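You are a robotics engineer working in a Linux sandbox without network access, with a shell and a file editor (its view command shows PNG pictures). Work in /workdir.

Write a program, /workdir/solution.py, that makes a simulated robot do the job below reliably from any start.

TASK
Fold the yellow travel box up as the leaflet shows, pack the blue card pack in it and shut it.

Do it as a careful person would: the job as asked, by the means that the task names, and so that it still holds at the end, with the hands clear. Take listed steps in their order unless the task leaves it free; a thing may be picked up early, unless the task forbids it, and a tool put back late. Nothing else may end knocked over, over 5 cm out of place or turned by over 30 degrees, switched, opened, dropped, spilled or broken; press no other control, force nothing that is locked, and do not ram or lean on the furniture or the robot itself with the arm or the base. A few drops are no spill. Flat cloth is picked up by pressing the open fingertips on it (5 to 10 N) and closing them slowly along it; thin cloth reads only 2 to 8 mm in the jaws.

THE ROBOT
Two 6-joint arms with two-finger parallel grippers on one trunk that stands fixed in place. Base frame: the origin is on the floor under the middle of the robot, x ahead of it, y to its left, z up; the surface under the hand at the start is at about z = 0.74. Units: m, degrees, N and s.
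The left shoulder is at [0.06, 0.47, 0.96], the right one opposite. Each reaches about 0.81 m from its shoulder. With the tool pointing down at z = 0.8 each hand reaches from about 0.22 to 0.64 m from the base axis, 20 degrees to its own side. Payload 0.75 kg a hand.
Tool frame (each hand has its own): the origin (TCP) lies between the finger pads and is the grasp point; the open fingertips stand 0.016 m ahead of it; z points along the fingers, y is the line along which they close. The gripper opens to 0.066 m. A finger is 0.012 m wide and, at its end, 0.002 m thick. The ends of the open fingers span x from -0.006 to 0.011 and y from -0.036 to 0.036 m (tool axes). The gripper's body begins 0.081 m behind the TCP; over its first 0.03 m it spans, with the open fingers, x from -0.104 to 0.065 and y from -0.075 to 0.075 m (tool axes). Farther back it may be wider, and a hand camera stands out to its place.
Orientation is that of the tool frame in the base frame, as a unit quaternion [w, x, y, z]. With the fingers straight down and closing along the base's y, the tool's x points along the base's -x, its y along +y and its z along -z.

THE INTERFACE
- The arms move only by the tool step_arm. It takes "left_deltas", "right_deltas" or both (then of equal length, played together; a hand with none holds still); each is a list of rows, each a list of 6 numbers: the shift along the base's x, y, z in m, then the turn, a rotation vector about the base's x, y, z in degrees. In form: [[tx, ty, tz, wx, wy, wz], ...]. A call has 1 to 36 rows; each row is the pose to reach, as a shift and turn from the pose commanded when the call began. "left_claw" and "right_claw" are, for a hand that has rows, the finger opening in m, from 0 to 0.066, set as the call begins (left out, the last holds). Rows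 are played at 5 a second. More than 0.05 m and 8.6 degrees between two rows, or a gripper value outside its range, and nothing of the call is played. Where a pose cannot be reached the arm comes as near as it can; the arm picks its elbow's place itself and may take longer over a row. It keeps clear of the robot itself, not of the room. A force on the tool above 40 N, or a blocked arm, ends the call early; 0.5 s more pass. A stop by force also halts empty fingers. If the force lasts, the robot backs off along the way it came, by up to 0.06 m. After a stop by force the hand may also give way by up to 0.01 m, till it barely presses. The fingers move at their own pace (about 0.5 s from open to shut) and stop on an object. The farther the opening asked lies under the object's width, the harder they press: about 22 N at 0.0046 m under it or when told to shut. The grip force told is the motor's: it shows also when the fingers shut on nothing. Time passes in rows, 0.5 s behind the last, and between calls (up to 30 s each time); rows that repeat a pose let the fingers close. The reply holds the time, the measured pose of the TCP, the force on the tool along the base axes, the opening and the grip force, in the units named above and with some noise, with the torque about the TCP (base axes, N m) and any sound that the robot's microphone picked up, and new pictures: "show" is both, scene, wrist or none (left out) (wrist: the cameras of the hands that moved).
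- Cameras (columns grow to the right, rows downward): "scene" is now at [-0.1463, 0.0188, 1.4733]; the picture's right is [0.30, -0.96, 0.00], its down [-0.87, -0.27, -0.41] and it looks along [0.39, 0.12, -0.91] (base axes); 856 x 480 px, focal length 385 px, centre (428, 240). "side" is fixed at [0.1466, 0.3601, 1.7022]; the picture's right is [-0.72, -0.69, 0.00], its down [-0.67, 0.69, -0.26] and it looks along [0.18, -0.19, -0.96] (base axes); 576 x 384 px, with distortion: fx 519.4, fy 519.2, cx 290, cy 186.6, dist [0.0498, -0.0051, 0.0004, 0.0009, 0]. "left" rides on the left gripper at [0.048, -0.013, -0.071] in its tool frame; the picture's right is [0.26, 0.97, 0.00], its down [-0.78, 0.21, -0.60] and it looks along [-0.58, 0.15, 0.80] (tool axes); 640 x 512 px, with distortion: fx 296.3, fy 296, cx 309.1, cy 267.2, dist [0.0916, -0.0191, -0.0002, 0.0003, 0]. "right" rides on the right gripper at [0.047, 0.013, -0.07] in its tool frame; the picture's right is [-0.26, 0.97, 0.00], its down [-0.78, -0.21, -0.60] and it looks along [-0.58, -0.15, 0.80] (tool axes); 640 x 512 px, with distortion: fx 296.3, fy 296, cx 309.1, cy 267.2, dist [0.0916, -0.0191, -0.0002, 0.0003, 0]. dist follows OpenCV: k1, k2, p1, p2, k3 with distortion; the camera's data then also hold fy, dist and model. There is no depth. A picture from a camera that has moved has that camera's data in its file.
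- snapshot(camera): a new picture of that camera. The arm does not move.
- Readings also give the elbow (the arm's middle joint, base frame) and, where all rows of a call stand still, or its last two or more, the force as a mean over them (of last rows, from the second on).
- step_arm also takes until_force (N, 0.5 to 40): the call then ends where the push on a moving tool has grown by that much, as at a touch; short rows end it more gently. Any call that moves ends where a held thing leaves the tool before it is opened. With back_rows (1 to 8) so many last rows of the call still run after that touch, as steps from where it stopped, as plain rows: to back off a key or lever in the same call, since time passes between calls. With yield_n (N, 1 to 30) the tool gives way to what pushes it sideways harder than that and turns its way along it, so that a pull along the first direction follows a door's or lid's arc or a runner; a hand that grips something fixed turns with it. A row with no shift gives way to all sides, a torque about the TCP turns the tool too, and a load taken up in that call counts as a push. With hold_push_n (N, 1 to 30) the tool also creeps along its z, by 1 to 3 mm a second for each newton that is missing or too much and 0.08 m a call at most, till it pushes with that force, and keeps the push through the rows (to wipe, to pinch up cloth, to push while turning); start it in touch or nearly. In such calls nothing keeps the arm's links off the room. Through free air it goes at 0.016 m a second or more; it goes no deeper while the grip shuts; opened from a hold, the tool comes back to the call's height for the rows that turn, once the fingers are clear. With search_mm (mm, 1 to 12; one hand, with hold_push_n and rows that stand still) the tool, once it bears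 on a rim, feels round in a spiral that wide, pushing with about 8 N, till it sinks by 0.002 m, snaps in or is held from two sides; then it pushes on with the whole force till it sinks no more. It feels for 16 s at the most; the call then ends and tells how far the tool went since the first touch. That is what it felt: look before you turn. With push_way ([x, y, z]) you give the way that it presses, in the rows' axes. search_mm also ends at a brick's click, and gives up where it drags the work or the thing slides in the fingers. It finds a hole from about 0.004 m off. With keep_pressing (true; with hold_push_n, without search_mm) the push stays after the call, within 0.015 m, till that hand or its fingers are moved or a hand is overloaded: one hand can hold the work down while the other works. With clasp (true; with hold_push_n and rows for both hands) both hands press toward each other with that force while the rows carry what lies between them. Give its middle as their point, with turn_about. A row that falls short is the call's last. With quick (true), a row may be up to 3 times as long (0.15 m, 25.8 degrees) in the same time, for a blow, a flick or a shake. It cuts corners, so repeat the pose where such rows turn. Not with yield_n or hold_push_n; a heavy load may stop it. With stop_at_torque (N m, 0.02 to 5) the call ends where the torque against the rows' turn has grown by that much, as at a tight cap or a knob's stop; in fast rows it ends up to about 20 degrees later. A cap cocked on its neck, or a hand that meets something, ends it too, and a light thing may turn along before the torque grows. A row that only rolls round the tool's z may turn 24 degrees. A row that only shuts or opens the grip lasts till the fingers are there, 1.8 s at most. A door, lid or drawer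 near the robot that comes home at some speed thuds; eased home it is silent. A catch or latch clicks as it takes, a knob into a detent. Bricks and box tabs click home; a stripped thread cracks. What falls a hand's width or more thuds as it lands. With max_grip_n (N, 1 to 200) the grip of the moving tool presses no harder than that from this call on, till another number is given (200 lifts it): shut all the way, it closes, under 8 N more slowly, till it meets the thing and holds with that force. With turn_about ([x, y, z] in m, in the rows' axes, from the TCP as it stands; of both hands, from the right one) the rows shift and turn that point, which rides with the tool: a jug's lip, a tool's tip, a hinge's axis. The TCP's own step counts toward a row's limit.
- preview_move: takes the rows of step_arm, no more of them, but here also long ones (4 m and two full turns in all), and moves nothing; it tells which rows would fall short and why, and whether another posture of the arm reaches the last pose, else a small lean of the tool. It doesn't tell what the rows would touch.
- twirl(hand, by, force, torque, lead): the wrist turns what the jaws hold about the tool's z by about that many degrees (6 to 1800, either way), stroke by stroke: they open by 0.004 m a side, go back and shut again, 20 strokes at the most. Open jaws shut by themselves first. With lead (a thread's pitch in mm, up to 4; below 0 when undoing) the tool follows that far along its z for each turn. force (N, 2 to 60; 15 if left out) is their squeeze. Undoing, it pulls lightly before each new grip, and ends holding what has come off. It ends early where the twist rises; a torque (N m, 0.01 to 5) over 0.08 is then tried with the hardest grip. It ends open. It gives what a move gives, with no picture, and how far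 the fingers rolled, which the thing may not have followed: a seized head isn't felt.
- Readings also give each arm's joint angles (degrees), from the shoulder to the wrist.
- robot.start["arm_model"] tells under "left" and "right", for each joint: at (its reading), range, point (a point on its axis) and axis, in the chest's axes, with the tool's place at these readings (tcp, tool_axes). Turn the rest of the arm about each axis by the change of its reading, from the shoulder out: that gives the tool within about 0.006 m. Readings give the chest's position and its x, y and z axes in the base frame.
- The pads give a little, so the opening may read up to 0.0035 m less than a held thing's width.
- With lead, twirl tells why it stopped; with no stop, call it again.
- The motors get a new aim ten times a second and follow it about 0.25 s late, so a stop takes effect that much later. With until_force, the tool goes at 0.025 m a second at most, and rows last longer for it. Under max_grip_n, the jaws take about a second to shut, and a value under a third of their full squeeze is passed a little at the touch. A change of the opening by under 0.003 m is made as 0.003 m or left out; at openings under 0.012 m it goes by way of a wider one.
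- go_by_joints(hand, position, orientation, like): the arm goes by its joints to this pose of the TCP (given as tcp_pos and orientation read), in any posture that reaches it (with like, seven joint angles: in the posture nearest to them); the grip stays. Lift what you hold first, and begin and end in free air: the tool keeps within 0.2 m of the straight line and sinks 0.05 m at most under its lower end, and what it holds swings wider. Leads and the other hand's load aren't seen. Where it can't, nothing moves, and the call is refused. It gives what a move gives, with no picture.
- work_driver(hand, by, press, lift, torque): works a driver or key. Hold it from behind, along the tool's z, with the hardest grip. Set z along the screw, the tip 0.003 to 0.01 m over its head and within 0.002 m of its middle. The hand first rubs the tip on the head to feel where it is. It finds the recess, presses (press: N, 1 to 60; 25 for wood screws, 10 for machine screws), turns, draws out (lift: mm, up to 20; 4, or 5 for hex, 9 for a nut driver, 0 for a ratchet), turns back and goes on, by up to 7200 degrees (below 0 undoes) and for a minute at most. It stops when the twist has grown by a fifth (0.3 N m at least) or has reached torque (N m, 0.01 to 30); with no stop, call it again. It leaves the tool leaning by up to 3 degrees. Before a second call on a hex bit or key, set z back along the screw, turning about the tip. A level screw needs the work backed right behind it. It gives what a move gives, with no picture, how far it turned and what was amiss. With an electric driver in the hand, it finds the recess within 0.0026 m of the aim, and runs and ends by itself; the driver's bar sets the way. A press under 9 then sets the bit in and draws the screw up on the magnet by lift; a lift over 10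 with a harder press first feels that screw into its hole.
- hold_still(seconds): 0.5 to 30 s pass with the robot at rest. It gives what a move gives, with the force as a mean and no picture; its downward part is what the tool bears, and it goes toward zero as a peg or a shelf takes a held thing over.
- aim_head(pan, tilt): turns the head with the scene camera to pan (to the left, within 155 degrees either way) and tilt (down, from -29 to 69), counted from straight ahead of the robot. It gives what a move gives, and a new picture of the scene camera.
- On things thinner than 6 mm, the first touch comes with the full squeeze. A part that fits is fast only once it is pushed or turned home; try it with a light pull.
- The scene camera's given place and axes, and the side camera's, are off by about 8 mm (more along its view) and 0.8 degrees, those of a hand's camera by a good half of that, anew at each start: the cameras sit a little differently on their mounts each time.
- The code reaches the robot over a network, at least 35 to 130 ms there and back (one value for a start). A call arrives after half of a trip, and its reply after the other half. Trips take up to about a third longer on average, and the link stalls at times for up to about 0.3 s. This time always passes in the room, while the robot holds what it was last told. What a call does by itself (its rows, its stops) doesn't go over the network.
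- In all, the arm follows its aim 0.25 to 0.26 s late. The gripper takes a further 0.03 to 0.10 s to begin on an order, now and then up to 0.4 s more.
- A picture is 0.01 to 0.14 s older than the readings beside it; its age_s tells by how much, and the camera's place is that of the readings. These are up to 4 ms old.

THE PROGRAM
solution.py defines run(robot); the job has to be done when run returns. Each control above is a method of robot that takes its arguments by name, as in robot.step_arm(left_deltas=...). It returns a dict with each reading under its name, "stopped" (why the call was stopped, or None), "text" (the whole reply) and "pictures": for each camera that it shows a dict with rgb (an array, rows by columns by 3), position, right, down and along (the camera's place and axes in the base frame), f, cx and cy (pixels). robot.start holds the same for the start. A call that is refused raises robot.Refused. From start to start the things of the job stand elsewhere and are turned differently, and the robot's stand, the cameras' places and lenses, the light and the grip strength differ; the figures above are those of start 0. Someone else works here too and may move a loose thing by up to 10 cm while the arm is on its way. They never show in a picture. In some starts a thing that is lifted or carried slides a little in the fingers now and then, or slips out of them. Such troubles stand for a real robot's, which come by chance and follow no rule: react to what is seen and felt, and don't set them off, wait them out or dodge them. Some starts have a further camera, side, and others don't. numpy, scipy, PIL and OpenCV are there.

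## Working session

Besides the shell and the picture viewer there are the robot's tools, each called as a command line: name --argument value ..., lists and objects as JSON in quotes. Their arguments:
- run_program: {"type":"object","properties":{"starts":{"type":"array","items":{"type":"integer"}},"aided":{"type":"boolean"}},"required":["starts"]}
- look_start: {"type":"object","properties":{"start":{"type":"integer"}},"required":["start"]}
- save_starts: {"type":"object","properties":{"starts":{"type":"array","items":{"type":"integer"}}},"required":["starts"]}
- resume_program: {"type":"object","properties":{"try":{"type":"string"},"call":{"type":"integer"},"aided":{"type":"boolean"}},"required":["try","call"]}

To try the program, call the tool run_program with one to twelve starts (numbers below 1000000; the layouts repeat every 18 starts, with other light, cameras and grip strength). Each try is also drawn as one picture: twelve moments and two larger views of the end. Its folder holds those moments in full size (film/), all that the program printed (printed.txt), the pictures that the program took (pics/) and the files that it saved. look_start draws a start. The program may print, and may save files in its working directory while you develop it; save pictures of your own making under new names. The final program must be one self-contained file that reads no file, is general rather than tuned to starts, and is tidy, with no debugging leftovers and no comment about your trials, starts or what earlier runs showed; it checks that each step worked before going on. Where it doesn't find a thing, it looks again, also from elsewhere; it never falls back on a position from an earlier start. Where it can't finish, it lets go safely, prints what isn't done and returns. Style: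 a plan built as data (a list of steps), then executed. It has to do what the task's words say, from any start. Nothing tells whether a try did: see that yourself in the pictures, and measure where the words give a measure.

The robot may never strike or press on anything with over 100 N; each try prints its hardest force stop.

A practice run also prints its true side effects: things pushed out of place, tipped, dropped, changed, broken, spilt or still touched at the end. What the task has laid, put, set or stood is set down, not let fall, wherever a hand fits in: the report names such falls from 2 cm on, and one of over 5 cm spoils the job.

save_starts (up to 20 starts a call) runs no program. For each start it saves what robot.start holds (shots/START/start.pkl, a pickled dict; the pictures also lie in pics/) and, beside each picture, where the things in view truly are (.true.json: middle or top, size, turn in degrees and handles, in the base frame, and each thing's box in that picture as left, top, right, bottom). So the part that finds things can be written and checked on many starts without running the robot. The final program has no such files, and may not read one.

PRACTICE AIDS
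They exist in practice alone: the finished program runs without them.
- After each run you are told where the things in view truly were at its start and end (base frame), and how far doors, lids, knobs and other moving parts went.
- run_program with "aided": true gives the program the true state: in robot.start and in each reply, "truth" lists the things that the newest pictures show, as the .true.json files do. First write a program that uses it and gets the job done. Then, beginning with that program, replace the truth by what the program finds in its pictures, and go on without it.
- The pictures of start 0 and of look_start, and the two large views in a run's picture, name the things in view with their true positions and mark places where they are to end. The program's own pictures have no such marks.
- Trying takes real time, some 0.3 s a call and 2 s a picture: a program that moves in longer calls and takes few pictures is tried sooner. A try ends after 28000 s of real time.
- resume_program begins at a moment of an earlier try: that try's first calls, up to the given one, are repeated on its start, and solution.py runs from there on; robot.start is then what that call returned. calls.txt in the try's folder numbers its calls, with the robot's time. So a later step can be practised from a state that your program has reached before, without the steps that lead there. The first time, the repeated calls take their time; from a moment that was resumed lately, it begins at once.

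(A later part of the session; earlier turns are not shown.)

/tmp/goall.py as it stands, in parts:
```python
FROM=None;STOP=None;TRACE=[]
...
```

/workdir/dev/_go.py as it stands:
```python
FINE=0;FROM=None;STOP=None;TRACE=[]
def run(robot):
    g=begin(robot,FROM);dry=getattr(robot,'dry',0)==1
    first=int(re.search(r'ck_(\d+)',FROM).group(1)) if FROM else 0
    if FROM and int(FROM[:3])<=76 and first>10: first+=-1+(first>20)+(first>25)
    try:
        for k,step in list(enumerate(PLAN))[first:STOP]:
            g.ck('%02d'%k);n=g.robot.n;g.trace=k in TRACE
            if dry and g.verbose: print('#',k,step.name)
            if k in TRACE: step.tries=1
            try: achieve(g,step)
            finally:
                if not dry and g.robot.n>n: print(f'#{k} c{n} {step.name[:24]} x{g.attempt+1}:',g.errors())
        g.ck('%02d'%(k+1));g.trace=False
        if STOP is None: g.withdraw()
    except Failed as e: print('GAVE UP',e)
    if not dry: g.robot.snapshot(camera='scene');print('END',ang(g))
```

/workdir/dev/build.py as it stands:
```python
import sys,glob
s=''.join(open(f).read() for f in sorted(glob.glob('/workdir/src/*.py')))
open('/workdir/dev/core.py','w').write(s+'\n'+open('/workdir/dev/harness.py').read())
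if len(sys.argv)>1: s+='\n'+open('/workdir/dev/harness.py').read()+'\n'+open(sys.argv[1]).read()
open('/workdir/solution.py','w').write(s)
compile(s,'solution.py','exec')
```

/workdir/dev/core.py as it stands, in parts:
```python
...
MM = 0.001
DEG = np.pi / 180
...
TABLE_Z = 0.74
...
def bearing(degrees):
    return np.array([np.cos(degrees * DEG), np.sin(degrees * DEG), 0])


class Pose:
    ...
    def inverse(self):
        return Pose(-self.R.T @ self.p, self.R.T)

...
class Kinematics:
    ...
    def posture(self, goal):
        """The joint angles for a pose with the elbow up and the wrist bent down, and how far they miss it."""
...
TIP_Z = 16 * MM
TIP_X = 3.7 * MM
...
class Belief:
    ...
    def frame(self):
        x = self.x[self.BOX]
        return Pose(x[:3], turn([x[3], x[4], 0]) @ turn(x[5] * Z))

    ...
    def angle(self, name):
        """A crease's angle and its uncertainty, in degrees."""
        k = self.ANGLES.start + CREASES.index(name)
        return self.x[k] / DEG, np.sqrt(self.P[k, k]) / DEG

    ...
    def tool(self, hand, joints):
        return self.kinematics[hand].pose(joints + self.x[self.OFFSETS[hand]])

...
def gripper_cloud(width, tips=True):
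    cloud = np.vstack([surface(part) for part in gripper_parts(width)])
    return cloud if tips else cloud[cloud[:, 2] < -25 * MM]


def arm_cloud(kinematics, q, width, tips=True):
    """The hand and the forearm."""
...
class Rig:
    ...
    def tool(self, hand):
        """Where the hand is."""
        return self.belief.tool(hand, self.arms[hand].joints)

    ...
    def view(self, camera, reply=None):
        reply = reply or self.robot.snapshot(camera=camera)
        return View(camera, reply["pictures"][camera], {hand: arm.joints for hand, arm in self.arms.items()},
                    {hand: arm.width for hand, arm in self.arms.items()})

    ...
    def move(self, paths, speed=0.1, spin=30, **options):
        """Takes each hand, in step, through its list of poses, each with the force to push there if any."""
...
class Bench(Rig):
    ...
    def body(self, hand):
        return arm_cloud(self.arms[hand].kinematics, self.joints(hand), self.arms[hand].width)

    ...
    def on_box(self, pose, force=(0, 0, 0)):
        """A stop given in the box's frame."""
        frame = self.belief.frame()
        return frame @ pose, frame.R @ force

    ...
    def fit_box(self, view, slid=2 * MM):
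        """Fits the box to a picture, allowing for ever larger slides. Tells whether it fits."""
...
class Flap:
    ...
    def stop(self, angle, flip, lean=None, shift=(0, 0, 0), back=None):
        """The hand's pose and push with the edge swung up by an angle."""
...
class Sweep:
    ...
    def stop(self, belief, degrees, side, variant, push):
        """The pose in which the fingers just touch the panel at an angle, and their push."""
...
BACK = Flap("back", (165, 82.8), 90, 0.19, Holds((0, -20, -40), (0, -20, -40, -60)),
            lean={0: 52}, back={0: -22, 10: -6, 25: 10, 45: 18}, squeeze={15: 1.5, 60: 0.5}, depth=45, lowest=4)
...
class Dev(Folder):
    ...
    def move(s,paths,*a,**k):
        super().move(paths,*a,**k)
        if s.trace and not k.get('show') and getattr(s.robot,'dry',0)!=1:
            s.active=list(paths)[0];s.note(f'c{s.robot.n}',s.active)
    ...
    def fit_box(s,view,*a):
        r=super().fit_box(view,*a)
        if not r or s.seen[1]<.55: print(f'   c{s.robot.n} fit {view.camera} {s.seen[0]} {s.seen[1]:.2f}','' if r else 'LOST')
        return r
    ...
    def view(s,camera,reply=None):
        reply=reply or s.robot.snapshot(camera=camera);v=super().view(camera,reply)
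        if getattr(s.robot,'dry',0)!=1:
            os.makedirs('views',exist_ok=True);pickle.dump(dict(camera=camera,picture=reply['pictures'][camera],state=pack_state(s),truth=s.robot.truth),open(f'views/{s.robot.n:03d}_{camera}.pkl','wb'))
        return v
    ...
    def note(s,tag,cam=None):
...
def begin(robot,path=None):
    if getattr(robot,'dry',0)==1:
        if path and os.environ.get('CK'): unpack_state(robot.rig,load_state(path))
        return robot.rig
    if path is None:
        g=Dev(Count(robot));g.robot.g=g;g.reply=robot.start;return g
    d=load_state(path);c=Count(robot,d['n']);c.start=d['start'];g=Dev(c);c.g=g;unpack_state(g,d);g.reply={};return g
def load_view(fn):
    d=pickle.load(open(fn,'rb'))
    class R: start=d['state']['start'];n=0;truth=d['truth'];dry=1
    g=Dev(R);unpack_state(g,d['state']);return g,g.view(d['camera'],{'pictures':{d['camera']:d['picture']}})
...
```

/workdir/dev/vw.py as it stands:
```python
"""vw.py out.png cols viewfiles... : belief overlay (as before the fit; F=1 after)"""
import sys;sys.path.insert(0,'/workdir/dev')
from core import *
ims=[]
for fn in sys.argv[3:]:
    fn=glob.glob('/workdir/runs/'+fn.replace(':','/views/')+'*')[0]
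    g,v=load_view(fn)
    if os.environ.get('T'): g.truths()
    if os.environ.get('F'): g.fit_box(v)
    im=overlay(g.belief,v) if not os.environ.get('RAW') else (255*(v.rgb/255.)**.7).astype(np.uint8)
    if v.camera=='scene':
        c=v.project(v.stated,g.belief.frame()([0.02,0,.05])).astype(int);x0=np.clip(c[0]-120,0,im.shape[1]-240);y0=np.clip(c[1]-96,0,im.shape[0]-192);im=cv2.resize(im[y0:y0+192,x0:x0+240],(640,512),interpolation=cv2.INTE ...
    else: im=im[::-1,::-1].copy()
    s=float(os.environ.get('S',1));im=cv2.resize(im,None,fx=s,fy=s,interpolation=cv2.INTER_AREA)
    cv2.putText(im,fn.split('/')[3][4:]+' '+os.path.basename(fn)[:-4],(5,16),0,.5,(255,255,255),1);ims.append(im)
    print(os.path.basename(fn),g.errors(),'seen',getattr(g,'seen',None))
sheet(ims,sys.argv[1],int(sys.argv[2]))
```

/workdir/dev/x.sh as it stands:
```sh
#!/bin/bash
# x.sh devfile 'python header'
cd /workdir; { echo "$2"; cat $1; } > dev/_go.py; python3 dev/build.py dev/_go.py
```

run_program --starts '[1,5,9]' --aided true

```text
start 1: the program ran to its end; ended at 1150 s after 404 calls; force stops 0; side effects: none; picture: runs/080_start1/film.png
truly, at the start (base frame, m): yellow travel box middle [0.344, 0.161, 0.741], turned -84.0 degrees; blue card pack middle [0.366, -0.159, 0.752], turned -93.0 degrees; yellow travel box inside top [0.348, 0.162, 0.742], turned -84.0 degrees; yellow travel box left back ear middle [0.41, 0.281, 0.741], turned to 0.0 degrees (shut 90.0, open 0.0); yellow travel box left wall top middle [0.329, 0.301, 0.741], turned to 0.0 degrees (shut 90.0, open 0.0); yellow travel box left inner wall middle [0.327, 0.326, 0.741], turned to 0.0 degrees (shut 90.0, open 0.0); yellow travel box left outer wall middle [0.332, 0.275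, 0.741], turned to -0.0 degrees (shut 90.0, open 0.0); yellow travel box left lid wing middle [0.493, 0.277, 0.741], turned to 0.0 degrees (shut 90.0, open 0.0); yellow travel box right inner wall middle [0.361, -0.003, 0.741], turned to 0.0 degrees (shut 90.0, open 0.0); yellow travel box right wall top middle [0.358, 0.022, 0.741], turned to 0.0 degrees (shut 90.0, open 0.0); yellow travel box left front ear middle [0.255, 0.265, 0.741], turned to -0.0 degrees (shut 90.0, open 0.0); yellow travel box back wall middle [0.423, 0.17, 0.741], turned to -0.0 degrees (shut 90.0, open 0.0); yellow travel box right outer wall middle [0.355, 0.048, 0.741], turned to 0.0 degrees (shut 90.0, open 0.0); yellow travel box right front ear middle [0.278, 0.041, 0.741], turned to -0.0 degrees (shut 90.0, open 0.0); yellow travel box lid middle [0.501, 0.178, 0.741], turned to -0.0 degrees (shut 90.0, open 0.0); yellow travel box right back ear middle [0.433, 0.057, 0.741], turned to 0.0 degrees (shut 90.0, open 0.0)
truly, at the end (base frame, m): yellow travel box middle [0.357, 0.026, 0.741], turned -90.0 degrees; blue card pack middle [0.353, 0.022, 0.754], turned -89.0 degrees; yellow travel box inside top [0.361, 0.026, 0.742], turned -90.0 degrees; yellow travel box left wall top middle [0.356, 0.114, 0.788], turned to 87.5 degrees (shut 90.0, open 0.0); yellow travel box left front ear middle [0.324, 0.114, 0.763], turned to 89.5 degrees (shut 90.0, open 0.0); yellow travel box left outer wall middle [0.356, 0.117, 0.765], turned to 89.4 degrees (shut 90.0, open 0.0); yellow travel box left lid wing middle [0.354, 0.108, 0.769], turned to 88.7 degrees (shut 90.0, open 0.0); yellow travel box left inner wall middle [0.356, 0.111, 0.765], turned to 91.6 degrees (shut 90.0, open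 0.0); yellow travel box left back ear middle [0.387, 0.114, 0.762], turned to 89.5 degrees (shut 90.0, open 0.0); yellow travel box right wall top middle [0.357, -0.063, 0.788], turned to 87.7 degrees (shut 90.0, open 0.0); yellow travel box right front ear middle [0.325, -0.063, 0.763], turned to 89.5 degrees (shut 90.0, open 0.0); yellow travel box right outer wall middle [0.357, -0.065, 0.765], turned to 89.4 degrees (shut 90.0, open 0.0); yellow travel box right inner wall middle [0.357, -0.06, 0.765], turned to 91.4 degrees (shut 90.0, open 0.0); yellow travel box right lid wing middle [0.355, -0.057, 0.769], turned to 88.7 degrees (shut 90.0, open 0.0); yellow travel box right back ear middle [0.388, -0.063, 0.762], turned to 89.5 degrees (shut 90.0, open 0.0); yellow travel box lid middle [0.357, 0.026, 0.786], turned to 90.7 degrees (shut 90.0, open 0.0)
truly, parts that move: yellow travel box left back ear turns from 90 (shut) to 0 (open) degrees: 0 at the start, -22.1 to 154.5 on the way, 89.5 at the end; yellow travel box left wall top turns from 90 (shut) to 0 (open) degrees: 0 at the start, -0.5 to 101.6 on the way, 87.5 at the end; yellow travel box left inner wall turns from 90 (shut) to 0 (open) degrees: 0 at the start, 0 to 106.4 on the way, 91.6 at the end; yellow travel box left outer wall turns from 90 (shut) to 0 (open) degrees: -0 at the start, -0.1 to 90.6 on the way, 89.4 at the end; yellow travel box left lid wing turns from 90 (shut) to 0 (open) degrees: 0 at the start, 0 to 150.8 on the way, 88.7 at the end; yellow travel box right inner wall turns from 90 (shut) to 0 (open) degrees: 0 at the start, 0 to 106.4 on the way, 91.4 at the end; yellow travel box right wall top turns from 90 (shut) to 0 (open) degrees: 0 at the start, -0.2 to 100.9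 on the way, 87.7 at the end; yellow travel box left front ear turns from 90 (shut) to 0 (open) degrees: -0 at the start, -21.8 to 156.4 on the way, 89.5 at the end
 set the front wall uprig x1: box 400 37 -4 back=83 lid=6 lfe=94 lbe=92 lw=15 rfe=92
   c164 fit right 44 0.49 
   c176 lid: exp -13 got -12 true -10 (calls 1 scene lead 30)
#16 c161 lean the lid back x1: box 399 37 -4 lid=-10 lfe=94 lbe=92 lw=14
   c181 fit left 38 0.51 
   c197 right outer: exp 36 got 35 true 32 (calls 0 right lead 78)
#17 c176 raise the right outer wa x1: box 399 41 -3 back=86 lid=-9 lfe=93 lbe=92 rfe=91 ro=32
   c218 heard click, click
   c224 right outer: exp 90 got 90 true 89 (calls 3 right lead 35)
#18 c197 fold the right inner wal x1: box 401 43 -3 back=87 lid=-9 lfe=93 lbe=92 ri=92
   c227 fit left 19 0.50 
   c238 lid: exp -25 got -26 true -23 (calls 0 right lead 56)
#22 c224 lean the lid back x1: box 399 42 -4 lid=-23 lfe=93 lbe=92 ri=92
   c258 left outer: exp 36 got 35 true 33 (calls 0 left lead 99)
#23 c238 raise the left outer wal x1: box 399 39 -5 lfe=93 lbe=92 lo=33 lw=14 ri=92
   c278 heard click, click
   c281 left outer: exp 90 got 90 true 90 (calls 0 left lead 14)
#24 c258 fold the left inner wall x1: box 399 36 -5 lid=-22(-26!) li=92 ri=92
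   c292 pack right False [396.  39.] [0.394, 0.034, 0.754]
#27 c281 put the pack in the box x1: box 400 37 -5 lid=-22(-26!) li=92 ri=92
#28 c292 draw the box nearer x1: box 362 27 -1 lid=-22(-26!) li=92 lw=14 ri=92
   c302 fit left 38 0.47 
   c313 tuck: exp 48 got 47 true -99 (calls 0 right lead 10)
#29 c300 crease the tuck flap x1: box 362 27 -1 lid=-22 li=92
   c315 fit left 9 0.50 
   c326 right wing: exp 45 got 45 true 45 (calls 0 right lead 12)
#30 c313 bend the right wing in x1: box 361 28 -2 lid=-22 li=92 lw=14 rw=45
   c330 fit right 7 0.41 
   c341 left wing: exp 45 got 45 true 44 (calls 0 left lead 28)
#31 c326 bend the left wing in x1: box 359 29 -1 lid=-22 li=92 lw=44 rw=45
   c355 left wing: exp 86 got 85 true 86 (calls 1 scene lead 8)
#32 c341 crease the left wing x1: box 358 25 -1 lid=-18(-22!) lt=88 li=92 lw=86
   c371 right wing: exp 86 got 79 true 85 (calls 1 scene lead 12)
#33 c355 crease the right wing x1: box 357 25 -1 lid=-18 lt=88 li=92 lw=86 rw=85(79!)
   c382 lid: exp 28 got 30 true 31 (calls 0 right lead 134)
#34 c371 lower the lid with the w x1: box 361 25 0 lid=31 tuck=43 lt=88 li=92 lw=86 rw=85(80!)
   c401 lid: exp 90 got 87 true 91 (calls 3 right lead 1)
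#35 c382 tuck the flap in and shu x1: box 357 26 0 back=92 lt=88 lw=89 rw=89(80!)
END box [0.357, 0.026, 0.741] 0 t0 lbe=90 lfe=90 li=92 lo=89 lt=88 lw=89 lid=91 rbe=90 rfe=90 ri=91 ro=89 rt=88 rw=89

start 5: the program ran to its end; ended at 1286 s after 446 calls; force stops 1, the hardest at 40 N; side effects: none; picture: runs/080_start5/film.png
truly, at the start (base frame, m): yellow travel box middle [0.252, 0.172, 0.741], turned -124.0 degrees; blue card pack middle [0.324, -0.128, 0.752], turned -71.0 degrees; yellow travel box inside top [0.255, 0.17, 0.742], turned -124.0 degrees; yellow travel box left inner wall middle [0.346, 0.309, 0.741], turned to 0.0 degrees (shut 90.0, open 0.0); yellow travel box left wall top middle [0.331, 0.288, 0.741], turned to 0.0 degrees (shut 90.0, open 0.0); yellow travel box left outer wall middle [0.317, 0.267, 0.741], turned to -0.0 degrees (shut 90.0, open 0.0); yellow travel box left back ear middle [0.38, 0.221, 0.741], turned to 0.0 degrees (shut 90.0, open 0.0); yellow travel box left front ear middle [0.252, 0.309, 0.741], turned to -0.0 degrees (shut 90.0, open 0.0); yellow travel box left lid wing middle [0.441, 0.164, 0.741], turned to 0.0 degrees (shut 90.0, open 0.0); yellow travel box right lid wing middle [0.328, -0.001, 0.741], turned to 0.0 degrees (shut 90.0, open 0.0); yellow travel box back wall middle [0.318, 0.127, 0.741], turned to -0.0 degrees (shut 90.0, open 0.0); yellow travel box front wall middle [0.187, 0.217, 0.741], turned to 0.0 degrees (shut 90.0, open 0.0); yellow travel box right back ear middle [0.253, 0.035, 0.741], turned to 0.0 degrees (shut 90.0, open 0.0); yellow travel box tuck flap middle [0.444, 0.04, 0.741], turned to -0.0 degrees (shut 90.0, open 0.0); yellow travel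 box lid middle [0.382, 0.083, 0.741], turned to -0.0 degrees (shut 90.0, open 0.0); yellow travel box right wall top middle [0.173, 0.056, 0.741], turned to 0.0 degrees (shut 90.0, open 0.0)
truly, at the end (base frame, m): yellow travel box middle [0.36, 0.025, 0.741], turned -90.0 degrees; blue card pack middle [0.354, 0.023, 0.754], turned -88.0 degrees; yellow travel box inside top [0.364, 0.025, 0.742], turned -90.0 degrees; yellow travel box left wall top middle [0.359, 0.114, 0.788], turned to 87.7 degrees (shut 90.0, open 0.0); yellow travel box left front ear middle [0.327, 0.113, 0.763], turned to 89.5 degrees (shut 90.0, open 0.0); yellow travel box left outer wall middle [0.359, 0.116, 0.765], turned to 89.4 degrees (shut 90.0, open 0.0); yellow travel box left inner wall middle [0.359, 0.111, 0.765], turned to 91.4 degrees (shut 90.0, open 0.0); yellow travel box left lid wing middle [0.358, 0.107, 0.769], turned to 90.7 degrees (shut 90.0, open 0.0); yellow travel box left back ear middle [0.391, 0.114, 0.762], turned to 89.5 degrees (shut 90.0, open 0.0); yellow travel box right wall top middle [0.361, -0.064, 0.788], turned to 88.7 degrees (shut 90.0, open 0.0); yellow travel box right outer wall middle [0.361, -0.066, 0.765], turned to 89.4 degrees (shut 90.0, open 0.0); yellow travel box right inner wall middle [0.361, -0.061, 0.765], turned to 90.5 degrees (shut 90.0, open 0.0); yellow travel box right lid wing middle [0.359, -0.058, 0.769], turned to 88.7 degrees (shut 90.0, open 0.0); yellow travel box right back ear middle [0.392, -0.064, 0.762], turned to 89.5 degrees (shut 90.0, open 0.0); yellow travel box lid middle [0.36, 0.025, 0.786], turned to 90.9 degrees (shut 90.0, open 0.0); yellow travel box front wall middle [0.304, 0.024, 0.764], turned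 to 89.3 degrees (shut 90.0, open 0.0)
truly, parts that move: yellow travel box left inner wall turns from 90 (shut) to 0 (open) degrees: 0 at the start, 0 to 105.7 on the way, 91.4 at the end; yellow travel box left wall top turns from 90 (shut) to 0 (open) degrees: 0 at the start, -0.6 to 101.4 on the way, 87.7 at the end; yellow travel box left outer wall turns from 90 (shut) to 0 (open) degrees: -0 at the start, -0.4 to 90.6 on the way, 89.4 at the end; yellow travel box left back ear turns from 90 (shut) to 0 (open) degrees: 0 at the start, -26.2 to 155.1 on the way, 89.5 at the end; yellow travel box left front ear turns from 90 (shut) to 0 (open) degrees: -0 at the start, -28.7 to 158.9 on the way, 89.5 at the end; yellow travel box left lid wing turns from 90 (shut) to 0 (open) degrees: 0 at the start, 0 to 152.2 on the way, 90.7 at the end; yellow travel box right lid wing turns from 90 (shut) to 0 (open) degrees: 0 at the start, 0 to 151 on the way, 88.7 at the end; yellow travel box back wall turns from 90 (shut) to 0 (open) degrees: -0 at the start, -0 to 118.5 on the way, 91.2 at the end
c190 set the front wall uprig x1: box 362 32 -1 back=84 lid=6 lfe=95 lbe=93 lw=8 rfe=95
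   c217 lid: exp -13 got -14 true -8 (calls 1 scene lead 54)
#16 c201 lean the lid back x1: box 361 32 0 lid=-8(-14!) lfe=95 lbe=93 lw=8 rfe=94
   c238 right outer: exp 36 got 36 true 33 (calls 0 right lead 104)
#17 c217 raise the right outer wa x1: box 362 34 1 lid=-8(-14!) lfe=95 lbe=92 rfe=94 ro=33
   c263 right outer: exp 90 got 89 true 89 (calls 0 right lead 14)
#18 c238 fold the right inner wal x1: box 361 30 0 front=86 back=87 lid=-8 lfe=95 lbe=92 lw=8 rt=81(90!) ri=98(90!)
   c266 heard click, click
#19 c263 click the right wall's t x1: box 361 30 0 front=87 back=87 lid=-8 lfe=95 lbe=92
   c281 lid: exp -25 got -24 true -24 (calls 1 scene lead 29)
#22 c267 lean the lid back x1: box 361 30 -1 front=87 lid=-24 lfe=95 lbe=92
   c286 fit right 32 0.41 
   c302 left outer: exp 36 got 35 true 33 (calls 0 left lead 111)
#23 c281 raise the left outer wal x1: box 361 27 -2 front=88 lid=-22 lfe=95 lbe=92 lo=33 lw=8
   c305 fit right 29 0.54 
   c323 heard click, click
   c326 left outer: exp 90 got 89 true 90 (calls 0 left lead 14)
#24 c302 fold the left inner wall x1: box 362 25 -1 lid=-22 li=92 lw=8
   c334 fit right 18 0.47 
   c337 pack right False [364.  24.] [0.358, 0.027, 0.754]
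#27 c326 put the pack in the box x1: box 364 28 -1 lid=-22 li=92
   c340 fit left 29 0.35 LOST
   c352 tuck: exp 48 got 46 true -99 (calls 0 right lead 19)
#29 c337 crease the tuck flap x1: box 364 28 -1 lid=-22 li=92
   c354 fit left 10 0.53 
   c365 right wing: exp 45 got 48 true 45 (calls 0 right lead 22)
#30 c352 bend the right wing in x1: box 363 27 -2 lid=-23 li=92 rw=45
   c369 fit right 10 0.31 
   c380 left wing: exp 45 got 45 true 44 (calls 0 left lead 16)
#31 c365 bend the left wing in x1: box 362 28 -2 lid=-23 li=92 lw=44 rw=45
   c396 left wing: exp 86 got 97 true 91 (calls 3 left lead 16)
#32 c380 crease the left wing x1: box 361 24 -1 lid=-23 lw=91(97!)
   c414 right wing: exp 86 got 88 true 86 (calls 3 right lead 11)
#33 c396 crease the right wing x1: box 361 25 -1 lid=-21 tuck=47 lw=91(97!) rw=86
   c425 lid: exp 28 got 30 true 32 (calls 0 right lead 128)
#34 c414 lower the lid with the w x1: box 364 23 -1 lid=32 tuck=43 lw=91(97!) rw=86
   c443 lid: exp 90 got 86 true 91 (calls 2 right lead 11)
#35 c425 tuck the flap in and shu x1: box 360 25 0 lw=91(97!)
END box [0.36, 0.025, 0.741] 0 t0 front=89 lbe=90 lfe=90 li=91 lo=89 lt=88 lw=91 lid=91 rbe=90 ri=90 ro=89 rt=89 rw=89

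start 9: the program ran to its end; ended at 1219 s after 416 calls; force stops 0; side effects: none; picture: runs/080_start9/film.png
truly, at the start (base frame, m): yellow travel box middle [0.285, 0.012, 0.741], turned -73.0 degrees; blue card pack middle [0.357, -0.223, 0.752], turned -120.0 degrees; yellow travel box inside top [0.289, 0.013, 0.742], turned -73.0 degrees; yellow travel box left back ear middle [0.326, 0.143, 0.741], turned to 0.0 degrees (shut 90.0, open 0.0); yellow travel box right inner wall middle [0.334, -0.146, 0.741], turned to 0.0 degrees (shut 90.0, open 0.0); yellow travel box back wall middle [0.361, 0.036, 0.741], turned to -0.0 degrees (shut 90.0, open 0.0); yellow travel box left lid wing middle [0.408, 0.155, 0.741], turned to 0.0 degrees (shut 90.0, open 0.0); yellow travel box left outer wall middle [0.251, 0.121, 0.741], turned to -0.0 degrees (shut 90.0, open 0.0); yellow travel box left wall top middle [0.243, 0.146, 0.741], turned to 0.0 degrees (shut 90.0, open 0.0); yellow travel box right wall top middle [0.327, -0.122, 0.741], turned to 0.0 degrees (shut 90.0, open 0.0); yellow travel box lid middle [0.436, 0.059, 0.741], turned to -0.0 degrees (shut 90.0, open 0.0); yellow travel box left inner wall middle [0.236, 0.17, 0.741], turned to 0.0 degrees (shut 90.0, open 0.0); yellow travel box right outer wall middle [0.319, -0.097, 0.741], turned to -0.0 degrees (shut 90.0, open 0.0); yellow travel box right front ear middle [0.244, -0.119, 0.741], turned to -0.0 degrees (shut 90.0, open 0.0); yellow travel box left front ear middle [0.177, 0.096, 0.741], turned to -0.0 degrees (shut 90.0, open 0.0); yellow travel box right back ear middle [0.393, -0.072, 0.741], turned to 0.0 degrees (shut 90.0, open 0.0)
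truly, at the end (base frame, m): yellow travel box middle [0.355, 0.019, 0.741], turned -88.0 degrees; blue card pack middle [0.352, 0.016, 0.754], turned -88.0 degrees; yellow travel box inside top [0.359, 0.019, 0.742], turned -88.0 degrees; yellow travel box lid middle [0.356, 0.019, 0.786], turned to 91.5 degrees (shut 90.0, open 0.0); yellow travel box back wall middle [0.411, 0.021, 0.765], turned to 90.7 degrees (shut 90.0, open 0.0); yellow travel box front wall middle [0.299, 0.017, 0.764], turned to 89.4 degrees (shut 90.0, open 0.0); yellow travel box tuck flap middle [0.301, 0.017, 0.763], turned to 87.9 degrees (shut 90.0, open 0.0); yellow travel box right wall top middle [0.359, -0.069, 0.788], turned to 87.4 degrees (shut 90.0, open 0.0); yellow travel box right lid wing middle [0.357, -0.064, 0.769], turned to 88.7 degrees (shut 90.0, open 0.0); yellow travel box left wall top middle [0.352, 0.108, 0.788], turned to 88.3 degrees (shut 90.0, open 0.0); yellow travel box left back ear middle [0.383, 0.109, 0.763], turned to 89.5 degrees (shut 90.0, open 0.0); yellow travel box right front ear middle [0.327, -0.07, 0.763], turned to 89.5 degrees (shut 90.0, open 0.0); yellow travel box right inner wall middle [0.359, -0.067, 0.765], turned to 91.7 degrees (shut 90.0, open 0.0); yellow travel box left lid wing middle [0.351, 0.102, 0.769], turned to 90.0 degrees (shut 90.0, open 0.0); yellow travel box right outer wall middle [0.359, -0.072, 0.765], turned to 89.4 degrees (shut 90.0, open 0.0); yellow travel box left front ear middle [0.32, 0.107, 0.763], turned to 89.5 degrees (shut 90.0, open 0.0)
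truly, parts that move: yellow travel box left back ear turns from 90 (shut) to 0 (open) degrees: 0 at the start, -25.2 to 158.7 on the way, 89.5 at the end; yellow travel box right inner wall turns from 90 (shut) to 0 (open) degrees: 0 at the start, 0 to 108.7 on the way, 91.7 at the end; yellow travel box back wall turns from 90 (shut) to 0 (open) degrees: -0 at the start, -0 to 96 on the way, 90.7 at the end; yellow travel box left lid wing turns from 90 (shut) to 0 (open) degrees: 0 at the start, 0 to 150.9 on the way, 90 at the end; yellow travel box left outer wall turns from 90 (shut) to 0 (open) degrees: -0 at the start, -0.1 to 90.6 on the way, 89.4 at the end; yellow travel box left wall top turns from 90 (shut) to 0 (open) degrees: 0 at the start, -0.5 to 101.3 on the way, 88.3 at the end; yellow travel box right wall top turns from 90 (shut) to 0 (open) degrees: 0 at the start, -0.3 to 101.2 on the way, 87.4 at the end; yellow travel box lid turns from 90 (shut) to 0 (open) degrees: -0 at the start, -43.7 to 91.5 on the way, 91.5 at the end
lead 106)
#17 c171 raise the right outer wa x1: box 404 41 -3 back=88 lid=-9 lfe=93 lbe=95 rfe=94 rbe=92(96!) ro=33
   c214 heard click, click
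   c217 right outer: exp 90 got 90 true 89 (calls 0 right lead 22)
#18 c192 fold the right inner wal x1: box 405 39 -3 front=87 back=87 lid=-9 lfe=93 lbe=95 lw=13 ri=92
   c230 lid: exp -25 got -26 true -24 (calls 0 right lead 65)
#22 c217 lean the lid back x1: box 404 39 -4 front=87 lid=-24 lfe=93 lbe=95 ri=92
   c250 left outer: exp 36 got 36 true 33 (calls 0 left lead 104)
#23 c230 raise the left outer wal x1: box 405 39 -5 front=87 lfe=93 lbe=95 lo=33 lw=13 ri=92
   c270 heard click, click
   c273 left outer: exp 90 got 89 true 90 (calls 0 left lead 17)
#24 c250 fold the left inner wall x1: box 404 37 -5 lid=-22 li=92 rt=88 ri=92
   c281 fit right 13 0.36 
   c284 pack right False [403.  43.] [0.401, 0.036, 0.754]
#27 c273 put the pack in the box x1: box 404 38 -5 lid=-22 li=92 rt=88 ri=92
#28 c284 draw the box nearer x1: box 360 29 -2 lid=-22 lw=13 rt=88 ri=92
   c305 tuck: exp 48 got 45 true -99 (calls 0 right lead 14)
#29 c292 crease the tuck flap x1: box 360 30 -1 lid=-22 rt=88 ri=92
   c318 right wing: exp 45 got 47 true 45 (calls 0 right lead 19)
#30 c305 bend the right wing in x1: box 359 30 -2 lid=-23 lw=13 ri=92 rw=45
   c322 fit right 9 0.32 
   c333 left wing: exp 45 got 46 true 44 (calls 0 left lead 21)
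#31 c318 bend the left wing in x1: box 358 31 -1 lid=-23 lw=44 rt=88 ri=92 rw=45
   c349 left wing: exp 86 got 92 true 90 (calls 3 left lead 16)
#32 c333 crease the left wing x1: box 357 16 1 lid=-22 rt=87 ri=92
   c368 right wing: exp 86 got 91 true 86 (calls 4 right lead 17)
#33 c349 crease the right wing x1: box 357 16 1 lid=-20 ri=92 rw=86(91!)
   c379 lid: exp 28 got 30 true 32 (calls 0 right lead 125)
#34 c368 lower the lid with the w x1: box 359 16 2 lid=32 tuck=46 rt=87 ri=92 rw=86(91!)
   c398 lid: exp 90 got 86 true 91 (calls 3 right lead 5)
#35 c379 tuck the flap in and shu x1: box 355 19 2 lid=91(86!) rt=87 ri=92
   c403 lid: exp 90 got 85 true 91 (calls 0 right lead 10)
   c407 lid: exp 90 got 84 true 91 (calls 0 right lead 9)
   c411 lid: exp 90 got 84 true 92 (calls 0 right lead 10) WRONG
   c415 lid: exp 90 got 84 true 92 (calls 0 right lead 10) WRONG
#36 c398 press the lid home x4: box 355 19 2 lid=92(84!) rt=87 ri=92
GAVE UP the robot could not press the lid home
END box [0.355, 0.019, 0.741] 2 t0 back=91 front=89 lbe=90 lfe=90 lt=88 lw=90 lid=92 rfe=90 ri=92 ro=89 rt=87 rw=89 tf=88
```

```bash
cd /workdir; cat > dev/odd.sh <<'E'
#!/bin/bash
# odd lines of runs
for d in "$@"; do echo "== $d"; grep -E "LOST|WRONG|Trying|STOPPED|GAVE|KEY| x[2-9]|heard|TILT|Stopped|Error" $d/printed.txt | grep -v "heard click, click$" | cut -c1-${W:-170}; done
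E
chmod +x dev/odd.sh; dev/odd.sh runs/080_start*; grep -E "^#(9|10|14|15) " runs/080_start*/printed.txt | cut -c6-170; grep -B3 -A8 STOPPED runs/080_start5/printed.txt | cut -c1-200;  F=1 python3 dev/vw.py /tmp/a.png 3 080_start9:398 080_start9:403 080_start5:443
```

```text
== runs/080_start1
== runs/080_start5
   c52 STOPPED stopped in row 9 (left hand): the force on the tool passed its limit at 40 N (the readings are from after the 
Trying to raise the back wall: a move was cut short: stopped in row 9 (left hand): the force on the tool passed its limit at 40 N (the readings are from after the stop); 
#5 c46 raise the back wall x2: box 260 65 -3 back=44 lw=17
Trying to fold the left front ear in: the left hand has no room to work.
   c147 left front ear: exp -13 got -3 true -13 (calls 4 left lead 12) WRONG
   c154 fit left 9 0.26 LOST
#11 c138 fold the left front ear  x2: box 360 33 0 front=81(76!) lid=7 lfe=95 lbe=-12 lw=8 rfe=-13 rbe=-12
   c340 fit left 29 0.35 LOST
== runs/080_start9
   c145 right back ear: exp 89 got 100 true 92 (calls 1 scene lead 11) WRONG
   c411 lid: exp 90 got 84 true 92 (calls 0 right lead 10) WRONG
   c415 lid: exp 90 got 84 true 92 (calls 0 right lead 10) WRONG
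#36 c398 press the lid home x4: box 355 19 2 lid=92(84!) rt=87 ri=92
GAVE UP the robot could not press the lid home
080_start1/printed.txt:#9 c73 crease the front wall x1: box 395 31 -3 front=88 back=47 lfe=-9 rfe=-9
080_start1/printed.txt:#10 c91 crease the back wall x1: box 399 37 -3 front=78 lid=7 lbe=-10 lw=15 rfe=-9 rbe=-10
080_start1/printed.txt:#14 c140 fold the right back ear  x1: box 398 38 -3 front=80 back=83 lid=6 lfe=94 lbe=92(98!) lw=15 rfe=92
080_start1/printed.txt:#15 c149 set the front wall uprig x1: box 400 37 -4 back=83 lid=6 lfe=94 lbe=92 lw=15 rfe=92
080_start5/printed.txt:#9 c102 crease the front wall x1: box 392 33 -3 back=58(62!) lfe=-13 rfe=-13
080_start5/printed.txt:#10 c120 crease the back wall x1: box 360 33 0 front=77 back=92 lid=7 lbe=-12 lw=8(14!) rfe=-13 rbe=-12
080_start5/printed.txt:#14 c183 fold the right back ear  x1: box 360 33 0 front=82 back=84 lid=7 lfe=95 lbe=93 rfe=95
080_start5/printed.txt:#15 c190 set the front wall uprig x1: box 362 32 -1 back=84 lid=6 lfe=95 lbe=93 lw=8 rfe=95
080_start9/printed.txt:#9 c73 crease the front wall x1: box 397 30 -3 back=47 lfe=-12 rfe=-12
080_start9/printed.txt:#10 c91 crease the back wall x1: box 400 35 -3 front=78 lid=7 lbe=-11 lw=13 rfe=-12 rbe=-11
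080_start9/printed.txt:#14 c138 fold the right back ear  x1: box 402 36 -3 front=80 back=84 lid=6 lfe=93 lbe=95(99!) rfe=94 rbe=92(100!)
080_start9/printed.txt:#15 c145 set the front wall uprig x1: box 404 36 -4 back=84 lid=6 lfe=93 lbe=95 lw=13 rfe=94 rbe=92(100!)
#3 c22 match the hands to their x1: box 259 71 -3
   c46 left wing: exp 18 got 16 true 16 (calls 0 left lead 34)
#4 c30 tip a wing up as a handl x1: box 259 70 -3 lw=16
   c52 STOPPED stopped in row 9 (left hand): the force on the tool passed its limit at 40 N (the readings are from after the 
Trying to raise the back wall: a move was cut short: stopped in row 9 (left hand): the force on the tool passed its limit at 40 N (the readings are from after the stop); the commanded pose is now the 
   c64 back: exp -0 got -0 true -0 (calls 1 left lead 89)
   c76 back: exp 52 got 45 true 44 (calls 0 left lead 205)
#5 c46 raise the back wall x2: box 260 65 -3 back=44 lw=17
#6 c76 slide the box out x1: box 292 34 -1 back=41(45!) lw=16
   c89 fit left 47 0.53 
   c94 back: exp 67 got 67 true 66 (calls 0 left lead 22)
#7 c84 raise the back wall clea x1: box 294 38 0 back=66 lw=17
398_right.pkl box 355 19 2 lid=91(86!) rt=87 ri=92 seen (np.int64(55), np.float64(0.8461538461538461))
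403_right.pkl box 355 19 2 rt=87 ri=92 seen (np.int64(31), np.float64(0.9117647058823529))
443_right.pkl box 360 25 0 lw=91(97!) seen (np.int64(61), np.float64(0.9682539682539683))
```

View /tmp/a.png

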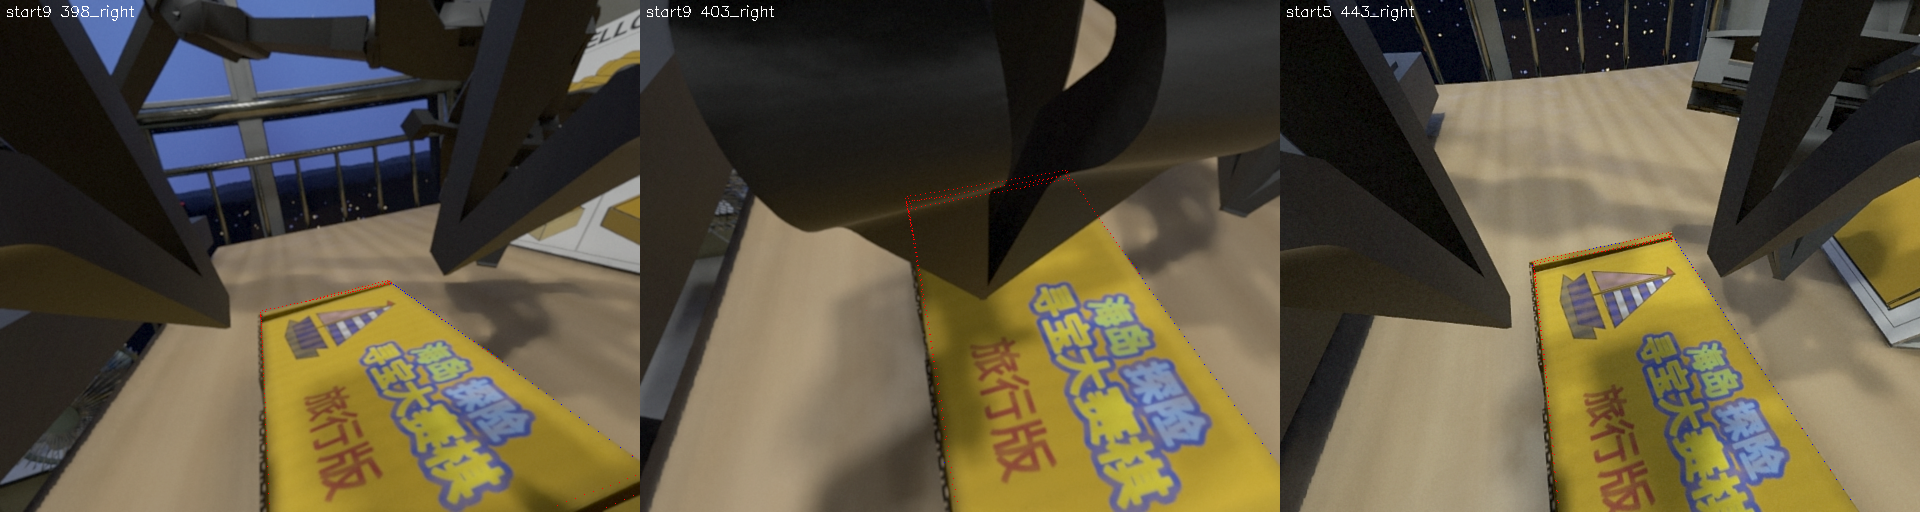

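```bash
cd /workdir && sed -n 46,56p runs/080_start5/calls.txt | cut -c1-260; ls runs/080_start5/views | sed -n 14,26p;  F=1 S=.75 python3 dev/vw.py /tmp/a.png 4 080_start5:046 080_start5:049 080_start5:051  080_start5:05[5-9]
```

```text
46 111.7 s step_arm
47 120.9 s step_arm
48 128.2 s step_arm
49 129.9 s step_arm
50 131.3 s step_arm
51 132.6 s step_arm
52 135.0 s step_arm
53 136.2 s step_arm
54 138.1 s step_arm
55 139.2 s step_arm
56 141.0 s step_arm
026_left.pkl
028_right.pkl
029_right.pkl
030_right.pkl
032_right.pkl
035_left.pkl
042_left.pkl
046_left.pkl
048_right.pkl
051_left.pkl
063_scene.pkl
064_left.pkl
065_scene.pkl
046_left.pkl box 259 70 -3 lw=16 seen (np.int64(90), np.float64(0.8910891089108911))Traceback (most recent call last):
  File "/workdir/dev/vw.py", line 6, in <module>
    fn=glob.glob('/workdir/runs/'+fn.replace(':','/views/')+'*')[0]
       ~~~~~~~~~~~~~~~~~~~~~~~~~~~~~~~~~~~~~~~~~~~~~~~~~~~~~~~~~^^^
IndexError: list index out of range
```

```bash
cd /workdir && F=1 python3 dev/vw.py /tmp/a.png 3 080_start5:048 080_start5:051  080_start5:063; python3 - <<'E'
import sys;sys.path.insert(0,'/workdir/dev')
from core import *
g,v=load_view('/workdir/runs/080_start5/views/051_left.pkl');g.fit_box(v)
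flap=BACK;first=g.belief.angle('back')[0]-10;shift=flap.depth*MM*bearing(flap.out)
print('held',g.held.p,g.held.R[:,2],'first',first)
for flip in (1,-1):
  print(flip,'now',(g.belief.frame().inverse()@g.tool('left')).R.round(2).tolist())
  for nm,p in (('out',flap.stop(first,flip,shift=shift)[0]),('in',flap.stop(first,flip)[0]),('0',flap.stop(0,flip)[0]),('15',flap.stop(15,flip)[0])):
    P=g.belief.frame()@p;c=P(gripper_cloud(.066));q=g.arms['left'].kinematics.posture(P)[0]
    print(nm,(p([TIP_X,flip*.033,TIP_Z])*1e3).round(),'lowest %.0f'%((c[:,2].min()-TABLE_Z)*1e3),'lowest body %.0f'%((P(gripper_cloud(.066,False))[:,2].min()-TABLE_Z)*1e3),(q/DEG).round(),'other hand %.0f'%(cKDTree(g.body('right')).query(arm_cloud(g.arms['left'].kinematics,q,.066))[0].min()*1e3))
E
```

```text
048_right.pkl box 260 70 -3 lw=16 seen (np.int64(29), np.float64(0.7073170731707317))
051_left.pkl box 260 71 -3 lw=16 seen (np.int64(114), np.float64(0.8382352941176471))
063_scene.pkl box 260 66 -2 lw=16 seen (np.int64(283), np.float64(0.9691780821917808))
held [-0.04 -0.01  0.02] [-0.23  0.33 -0.91] first -10.000000010022843
1 now [[-0.99, -0.14, -0.0], [-0.08, 0.61, -0.79], [0.11, -0.78, -0.62]]
out [163. 146.   4.] lowest 4 lowest body 13 [ 16.  40. 106.  76.  52. -38.] other hand 165
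in [163. 101.   4.] lowest 4 lowest body 13 [ 22.  41. 102.  79.  49. -35.] other hand 133
0 [165. 101.  12.] lowest 13 lowest body 23 [ 23.  40. 103.  78.  49. -42.] other hand 131
15 [161.  83.  29.] lowest 28 lowest body 38 [ 25.  37. 105.  79.  48. -51.] other hand 110
-1 now [[-0.99, -0.14, -0.0], [-0.08, 0.61, -0.79], [0.11, -0.78, -0.62]]
out [163. 146.   4.] lowest 4 lowest body 14 [ 17.  39. 108.  77.  52. 140.] other hand 156
in [163. 101.   4.] lowest 4 lowest body 14 [ 23.  41. 104.  80.  49. 144.] other hand 116
0 [165. 101.  12.] lowest 13 lowest body 23 [ 23.  39. 105.  80.  49. 137.] other hand 120
15 [161.  83.  29.] lowest 28 lowest body 37 [ 26.  36. 106.  80.  47. 127.] other hand 108
```

View /tmp/a.png

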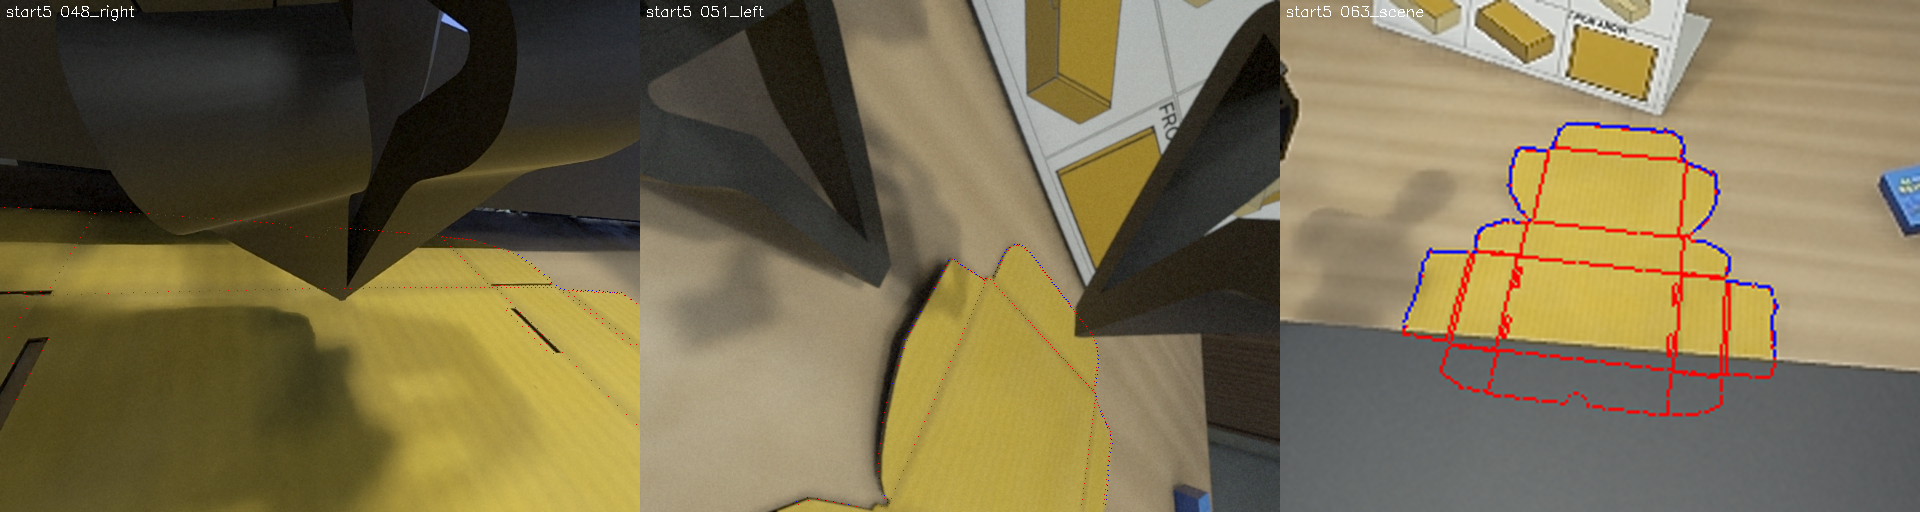

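```bash
cd /workdir && cat > dev/t1.py <<'E'
def run(robot):
    g=begin(robot,FROM);hand='left';flap=BACK;flip=1
    g.fit_box(g.view('left'))
    first=-10;shift=flap.depth*MM*bearing(flap.out);outside=flap.stop(first,flip,shift=shift)[0]
    try:
        g.move({hand:[g.on_box(outside)]},speed=.04);g.note('out',hand)
        for s in (.55,.3,.15,0):
            g.move({hand:[g.on_box(flap.stop(first,flip,shift=shift*s)[0])]},speed=.04);g.note(str(s),hand)
    except Failed as e: print(e);g.note('stop',hand)
E
dev/x.sh dev/t1.py "FROM='080_start5/views/051_left.pkl'"; ls runs/080_start5 | head -50 | tr '\n' ' '
```

```text
calls.txt ck_00.pkl ck_01.pkl ck_02.pkl ck_03.pkl ck_04.pkl ck_05.pkl ck_06.pkl ck_07.pkl ck_08.pkl ck_09.pkl ck_10.pkl ck_11.pkl ck_12.pkl ck_13.pkl ck_14.pkl ck_15.pkl ck_16.pkl ck_17.pkl ck_18.pkl ck_19.pkl ck_20.pkl ck_21.pkl ck_22.pkl ck_23.pkl ck_24.pkl ck_25.pkl ck_26.pkl ck_27.pkl ck_28.pkl ck_29.pkl ck_30.pkl ck_31.pkl ck_32.pkl ck_33.pkl ck_34.pkl ck_35.pkl ck_36.pkl ck_37.pkl film film.png pics printed.txt solution.py views 
```

resume_program --try "080_start5" --call 51 --aided true

```text
start 5: the program ran to its end; ended at 138 s after 11 calls; force stops 0; side effects: travel box is still touched; travel box left dust is still touched; picture: runs/081_start5/film.png
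truly, at the start (base frame, m): yellow travel box middle [0.252, 0.172, 0.741], turned -124.0 degrees; blue card pack middle [0.324, -0.128, 0.752], turned -71.0 degrees; yellow travel box inside top [0.255, 0.17, 0.742], turned -124.0 degrees; yellow travel box left inner wall middle [0.346, 0.309, 0.741], turned to 0.0 degrees (shut 90.0, open 0.0); yellow travel box left wall top middle [0.331, 0.288, 0.741], turned to 0.0 degrees (shut 90.0, open 0.0); yellow travel box left outer wall middle [0.317, 0.267, 0.741], turned to -0.0 degrees (shut 90.0, open 0.0); yellow travel box left back ear middle [0.38, 0.221, 0.741], turned to 0.0 degrees (shut 90.0, open 0.0); yellow travel box left front ear middle [0.252, 0.309, 0.741], turned to -0.0 degrees (shut 90.0, open 0.0); yellow travel box left lid wing middle [0.441, 0.164, 0.741], turned to 0.0 degrees (shut 90.0, open 0.0); yellow travel box right lid wing middle [0.328, -0.001, 0.741], turned to 0.0 degrees (shut 90.0, open 0.0); yellow travel box back wall middle [0.318, 0.127, 0.741], turned to -0.0 degrees (shut 90.0, open 0.0); yellow travel box front wall middle [0.187, 0.217, 0.741], turned to 0.0 degrees (shut 90.0, open 0.0); yellow travel box right back ear middle [0.253, 0.035, 0.741], turned to 0.0 degrees (shut 90.0, open 0.0); yellow travel box tuck flap middle [0.444, 0.04, 0.741], turned to -0.0 degrees (shut 90.0, open 0.0); yellow travel box lid middle [0.382, 0.083, 0.741], turned to -0.0 degrees (shut 90.0, open 0.0); yellow travel box right wall top middle [0.173, 0.056, 0.741], turned to 0.0 degrees (shut 90.0, open 0.0)
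truly, at the end (base frame, m): yellow travel box middle [0.26, 0.071, 0.741], turned -93.0 degrees; blue card pack middle [0.425, -0.285, 0.752], turned -72.0 degrees; yellow travel box inside top [0.264, 0.071, 0.742], turned -93.0 degrees; yellow travel box left lid wing middle [0.425, 0.161, 0.747], turned to 20.4 degrees (shut 90.0, open 0.0); yellow travel box front wall middle [0.181, 0.075, 0.741], turned to 0.1 degrees (shut 90.0, open 0.0); yellow travel box left back ear middle [0.344, 0.18, 0.741], turned to 0.1 degrees (shut 90.0, open 0.0); yellow travel box lid middle [0.418, 0.063, 0.741], turned to 0.0 degrees (shut 90.0, open 0.0); yellow travel box right front ear middle [0.177, -0.038, 0.741], turned to 0.1 degrees (shut 90.0, open 0.0); yellow travel box right outer wall middle [0.255, -0.044, 0.741], turned to 0.0 degrees (shut 90.0, open 0.0); yellow travel box tuck flap middle [0.493, 0.059, 0.741], turned to 0.2 degrees (shut 90.0, open 0.0); yellow travel box back wall middle [0.34, 0.067, 0.741], turned to 0.1 degrees (shut 90.0, open 0.0); yellow travel box left front ear middle [0.188, 0.187, 0.741], turned to 0.1 degrees (shut 90.0, open 0.0); yellow travel box left outer wall middle [0.266, 0.185, 0.741], turned to 0.2 degrees (shut 90.0, open 0.0); yellow travel box right wall top middle [0.254, -0.069, 0.741], turned to 0.0 degrees (shut 90.0, open 0.0); yellow travel box right back ear middle [0.333, -0.045, 0.741], turned to 0.1 degrees (shut 90.0, open 0.0); yellow travel box left wall top middle [0.267, 0.211, 0.741], turned to -0.1 degrees (shut 90.0, open 0.0)
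truly, parts that move: yellow travel box left inner wall turns from 90 (shut) to 0 (open) degrees: 0 at the start, 0 to 0.3 on the way, 0.1 at the end; yellow travel box left wall top turns from 90 (shut) to 0 (open) degrees: 0 at the start, -0.3 to 0 on the way, -0.1 at the end; yellow travel box left outer wall turns from 90 (shut) to 0 (open) degrees: -0 at the start, -0.1 to 0.2 on the way, 0.2 at the end; yellow travel box left back ear turns from 90 (shut) to 0 (open) degrees: 0 at the start, 0 to 0.1 on the way, 0.1 at the end; yellow travel box left front ear turns from 90 (shut) to 0 (open) degrees: -0 at the start, -0 to 0.1 on the way, 0.1 at the end; yellow travel box left lid wing turns from 90 (shut) to 0 (open) degrees: 0 at the start, 0 to 35.8 on the way, 20.4 at the end; yellow travel box right lid wing turns from 90 (shut) to 0 (open) degrees: 0 at the start, 0 to 0.1 on the way, 0.1 at the end; yellow travel box back wall turns from 90 (shut) to 0 (open) degrees: -0 at the start, -0 to 0.1 on the way, 0.1 at the end
[0] out l: tip [167. 149.   4.] f [-5.  3.  5.] w66 | hold [-33.  -3.   0.] [ 1.  7. 13.] box 260 71 -3 t0 lw=16
[1] 0.55 l: tip [175. 138.   4.] f [-2.  4.  3.] w66 | hold [-33.  -3.   0.] [ 1.  5. 13.] box 260 71 -3 t0 
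[2] 0.3 l: tip [172. 121.   4.] f [-3.  4.  4.] w66 | hold [-34.  -3.   0.] [ 1.  6. 13.] box 260 71 -3 t0 
[3] 0.15 l: tip [167. 109.   4.] f [-3.  1.  2.] w66 | hold [-34.  -3.   0.] [ 2.  5. 13.] box 260 71 -3 t0 lw=18
[4] 0 l: tip [169. 105.   4.] f [-3.  3.  4.] w66 | hold [-34.  -3.   0.] [ 2.  5. 14.] box 260 71 -3 t0 lw=20
```

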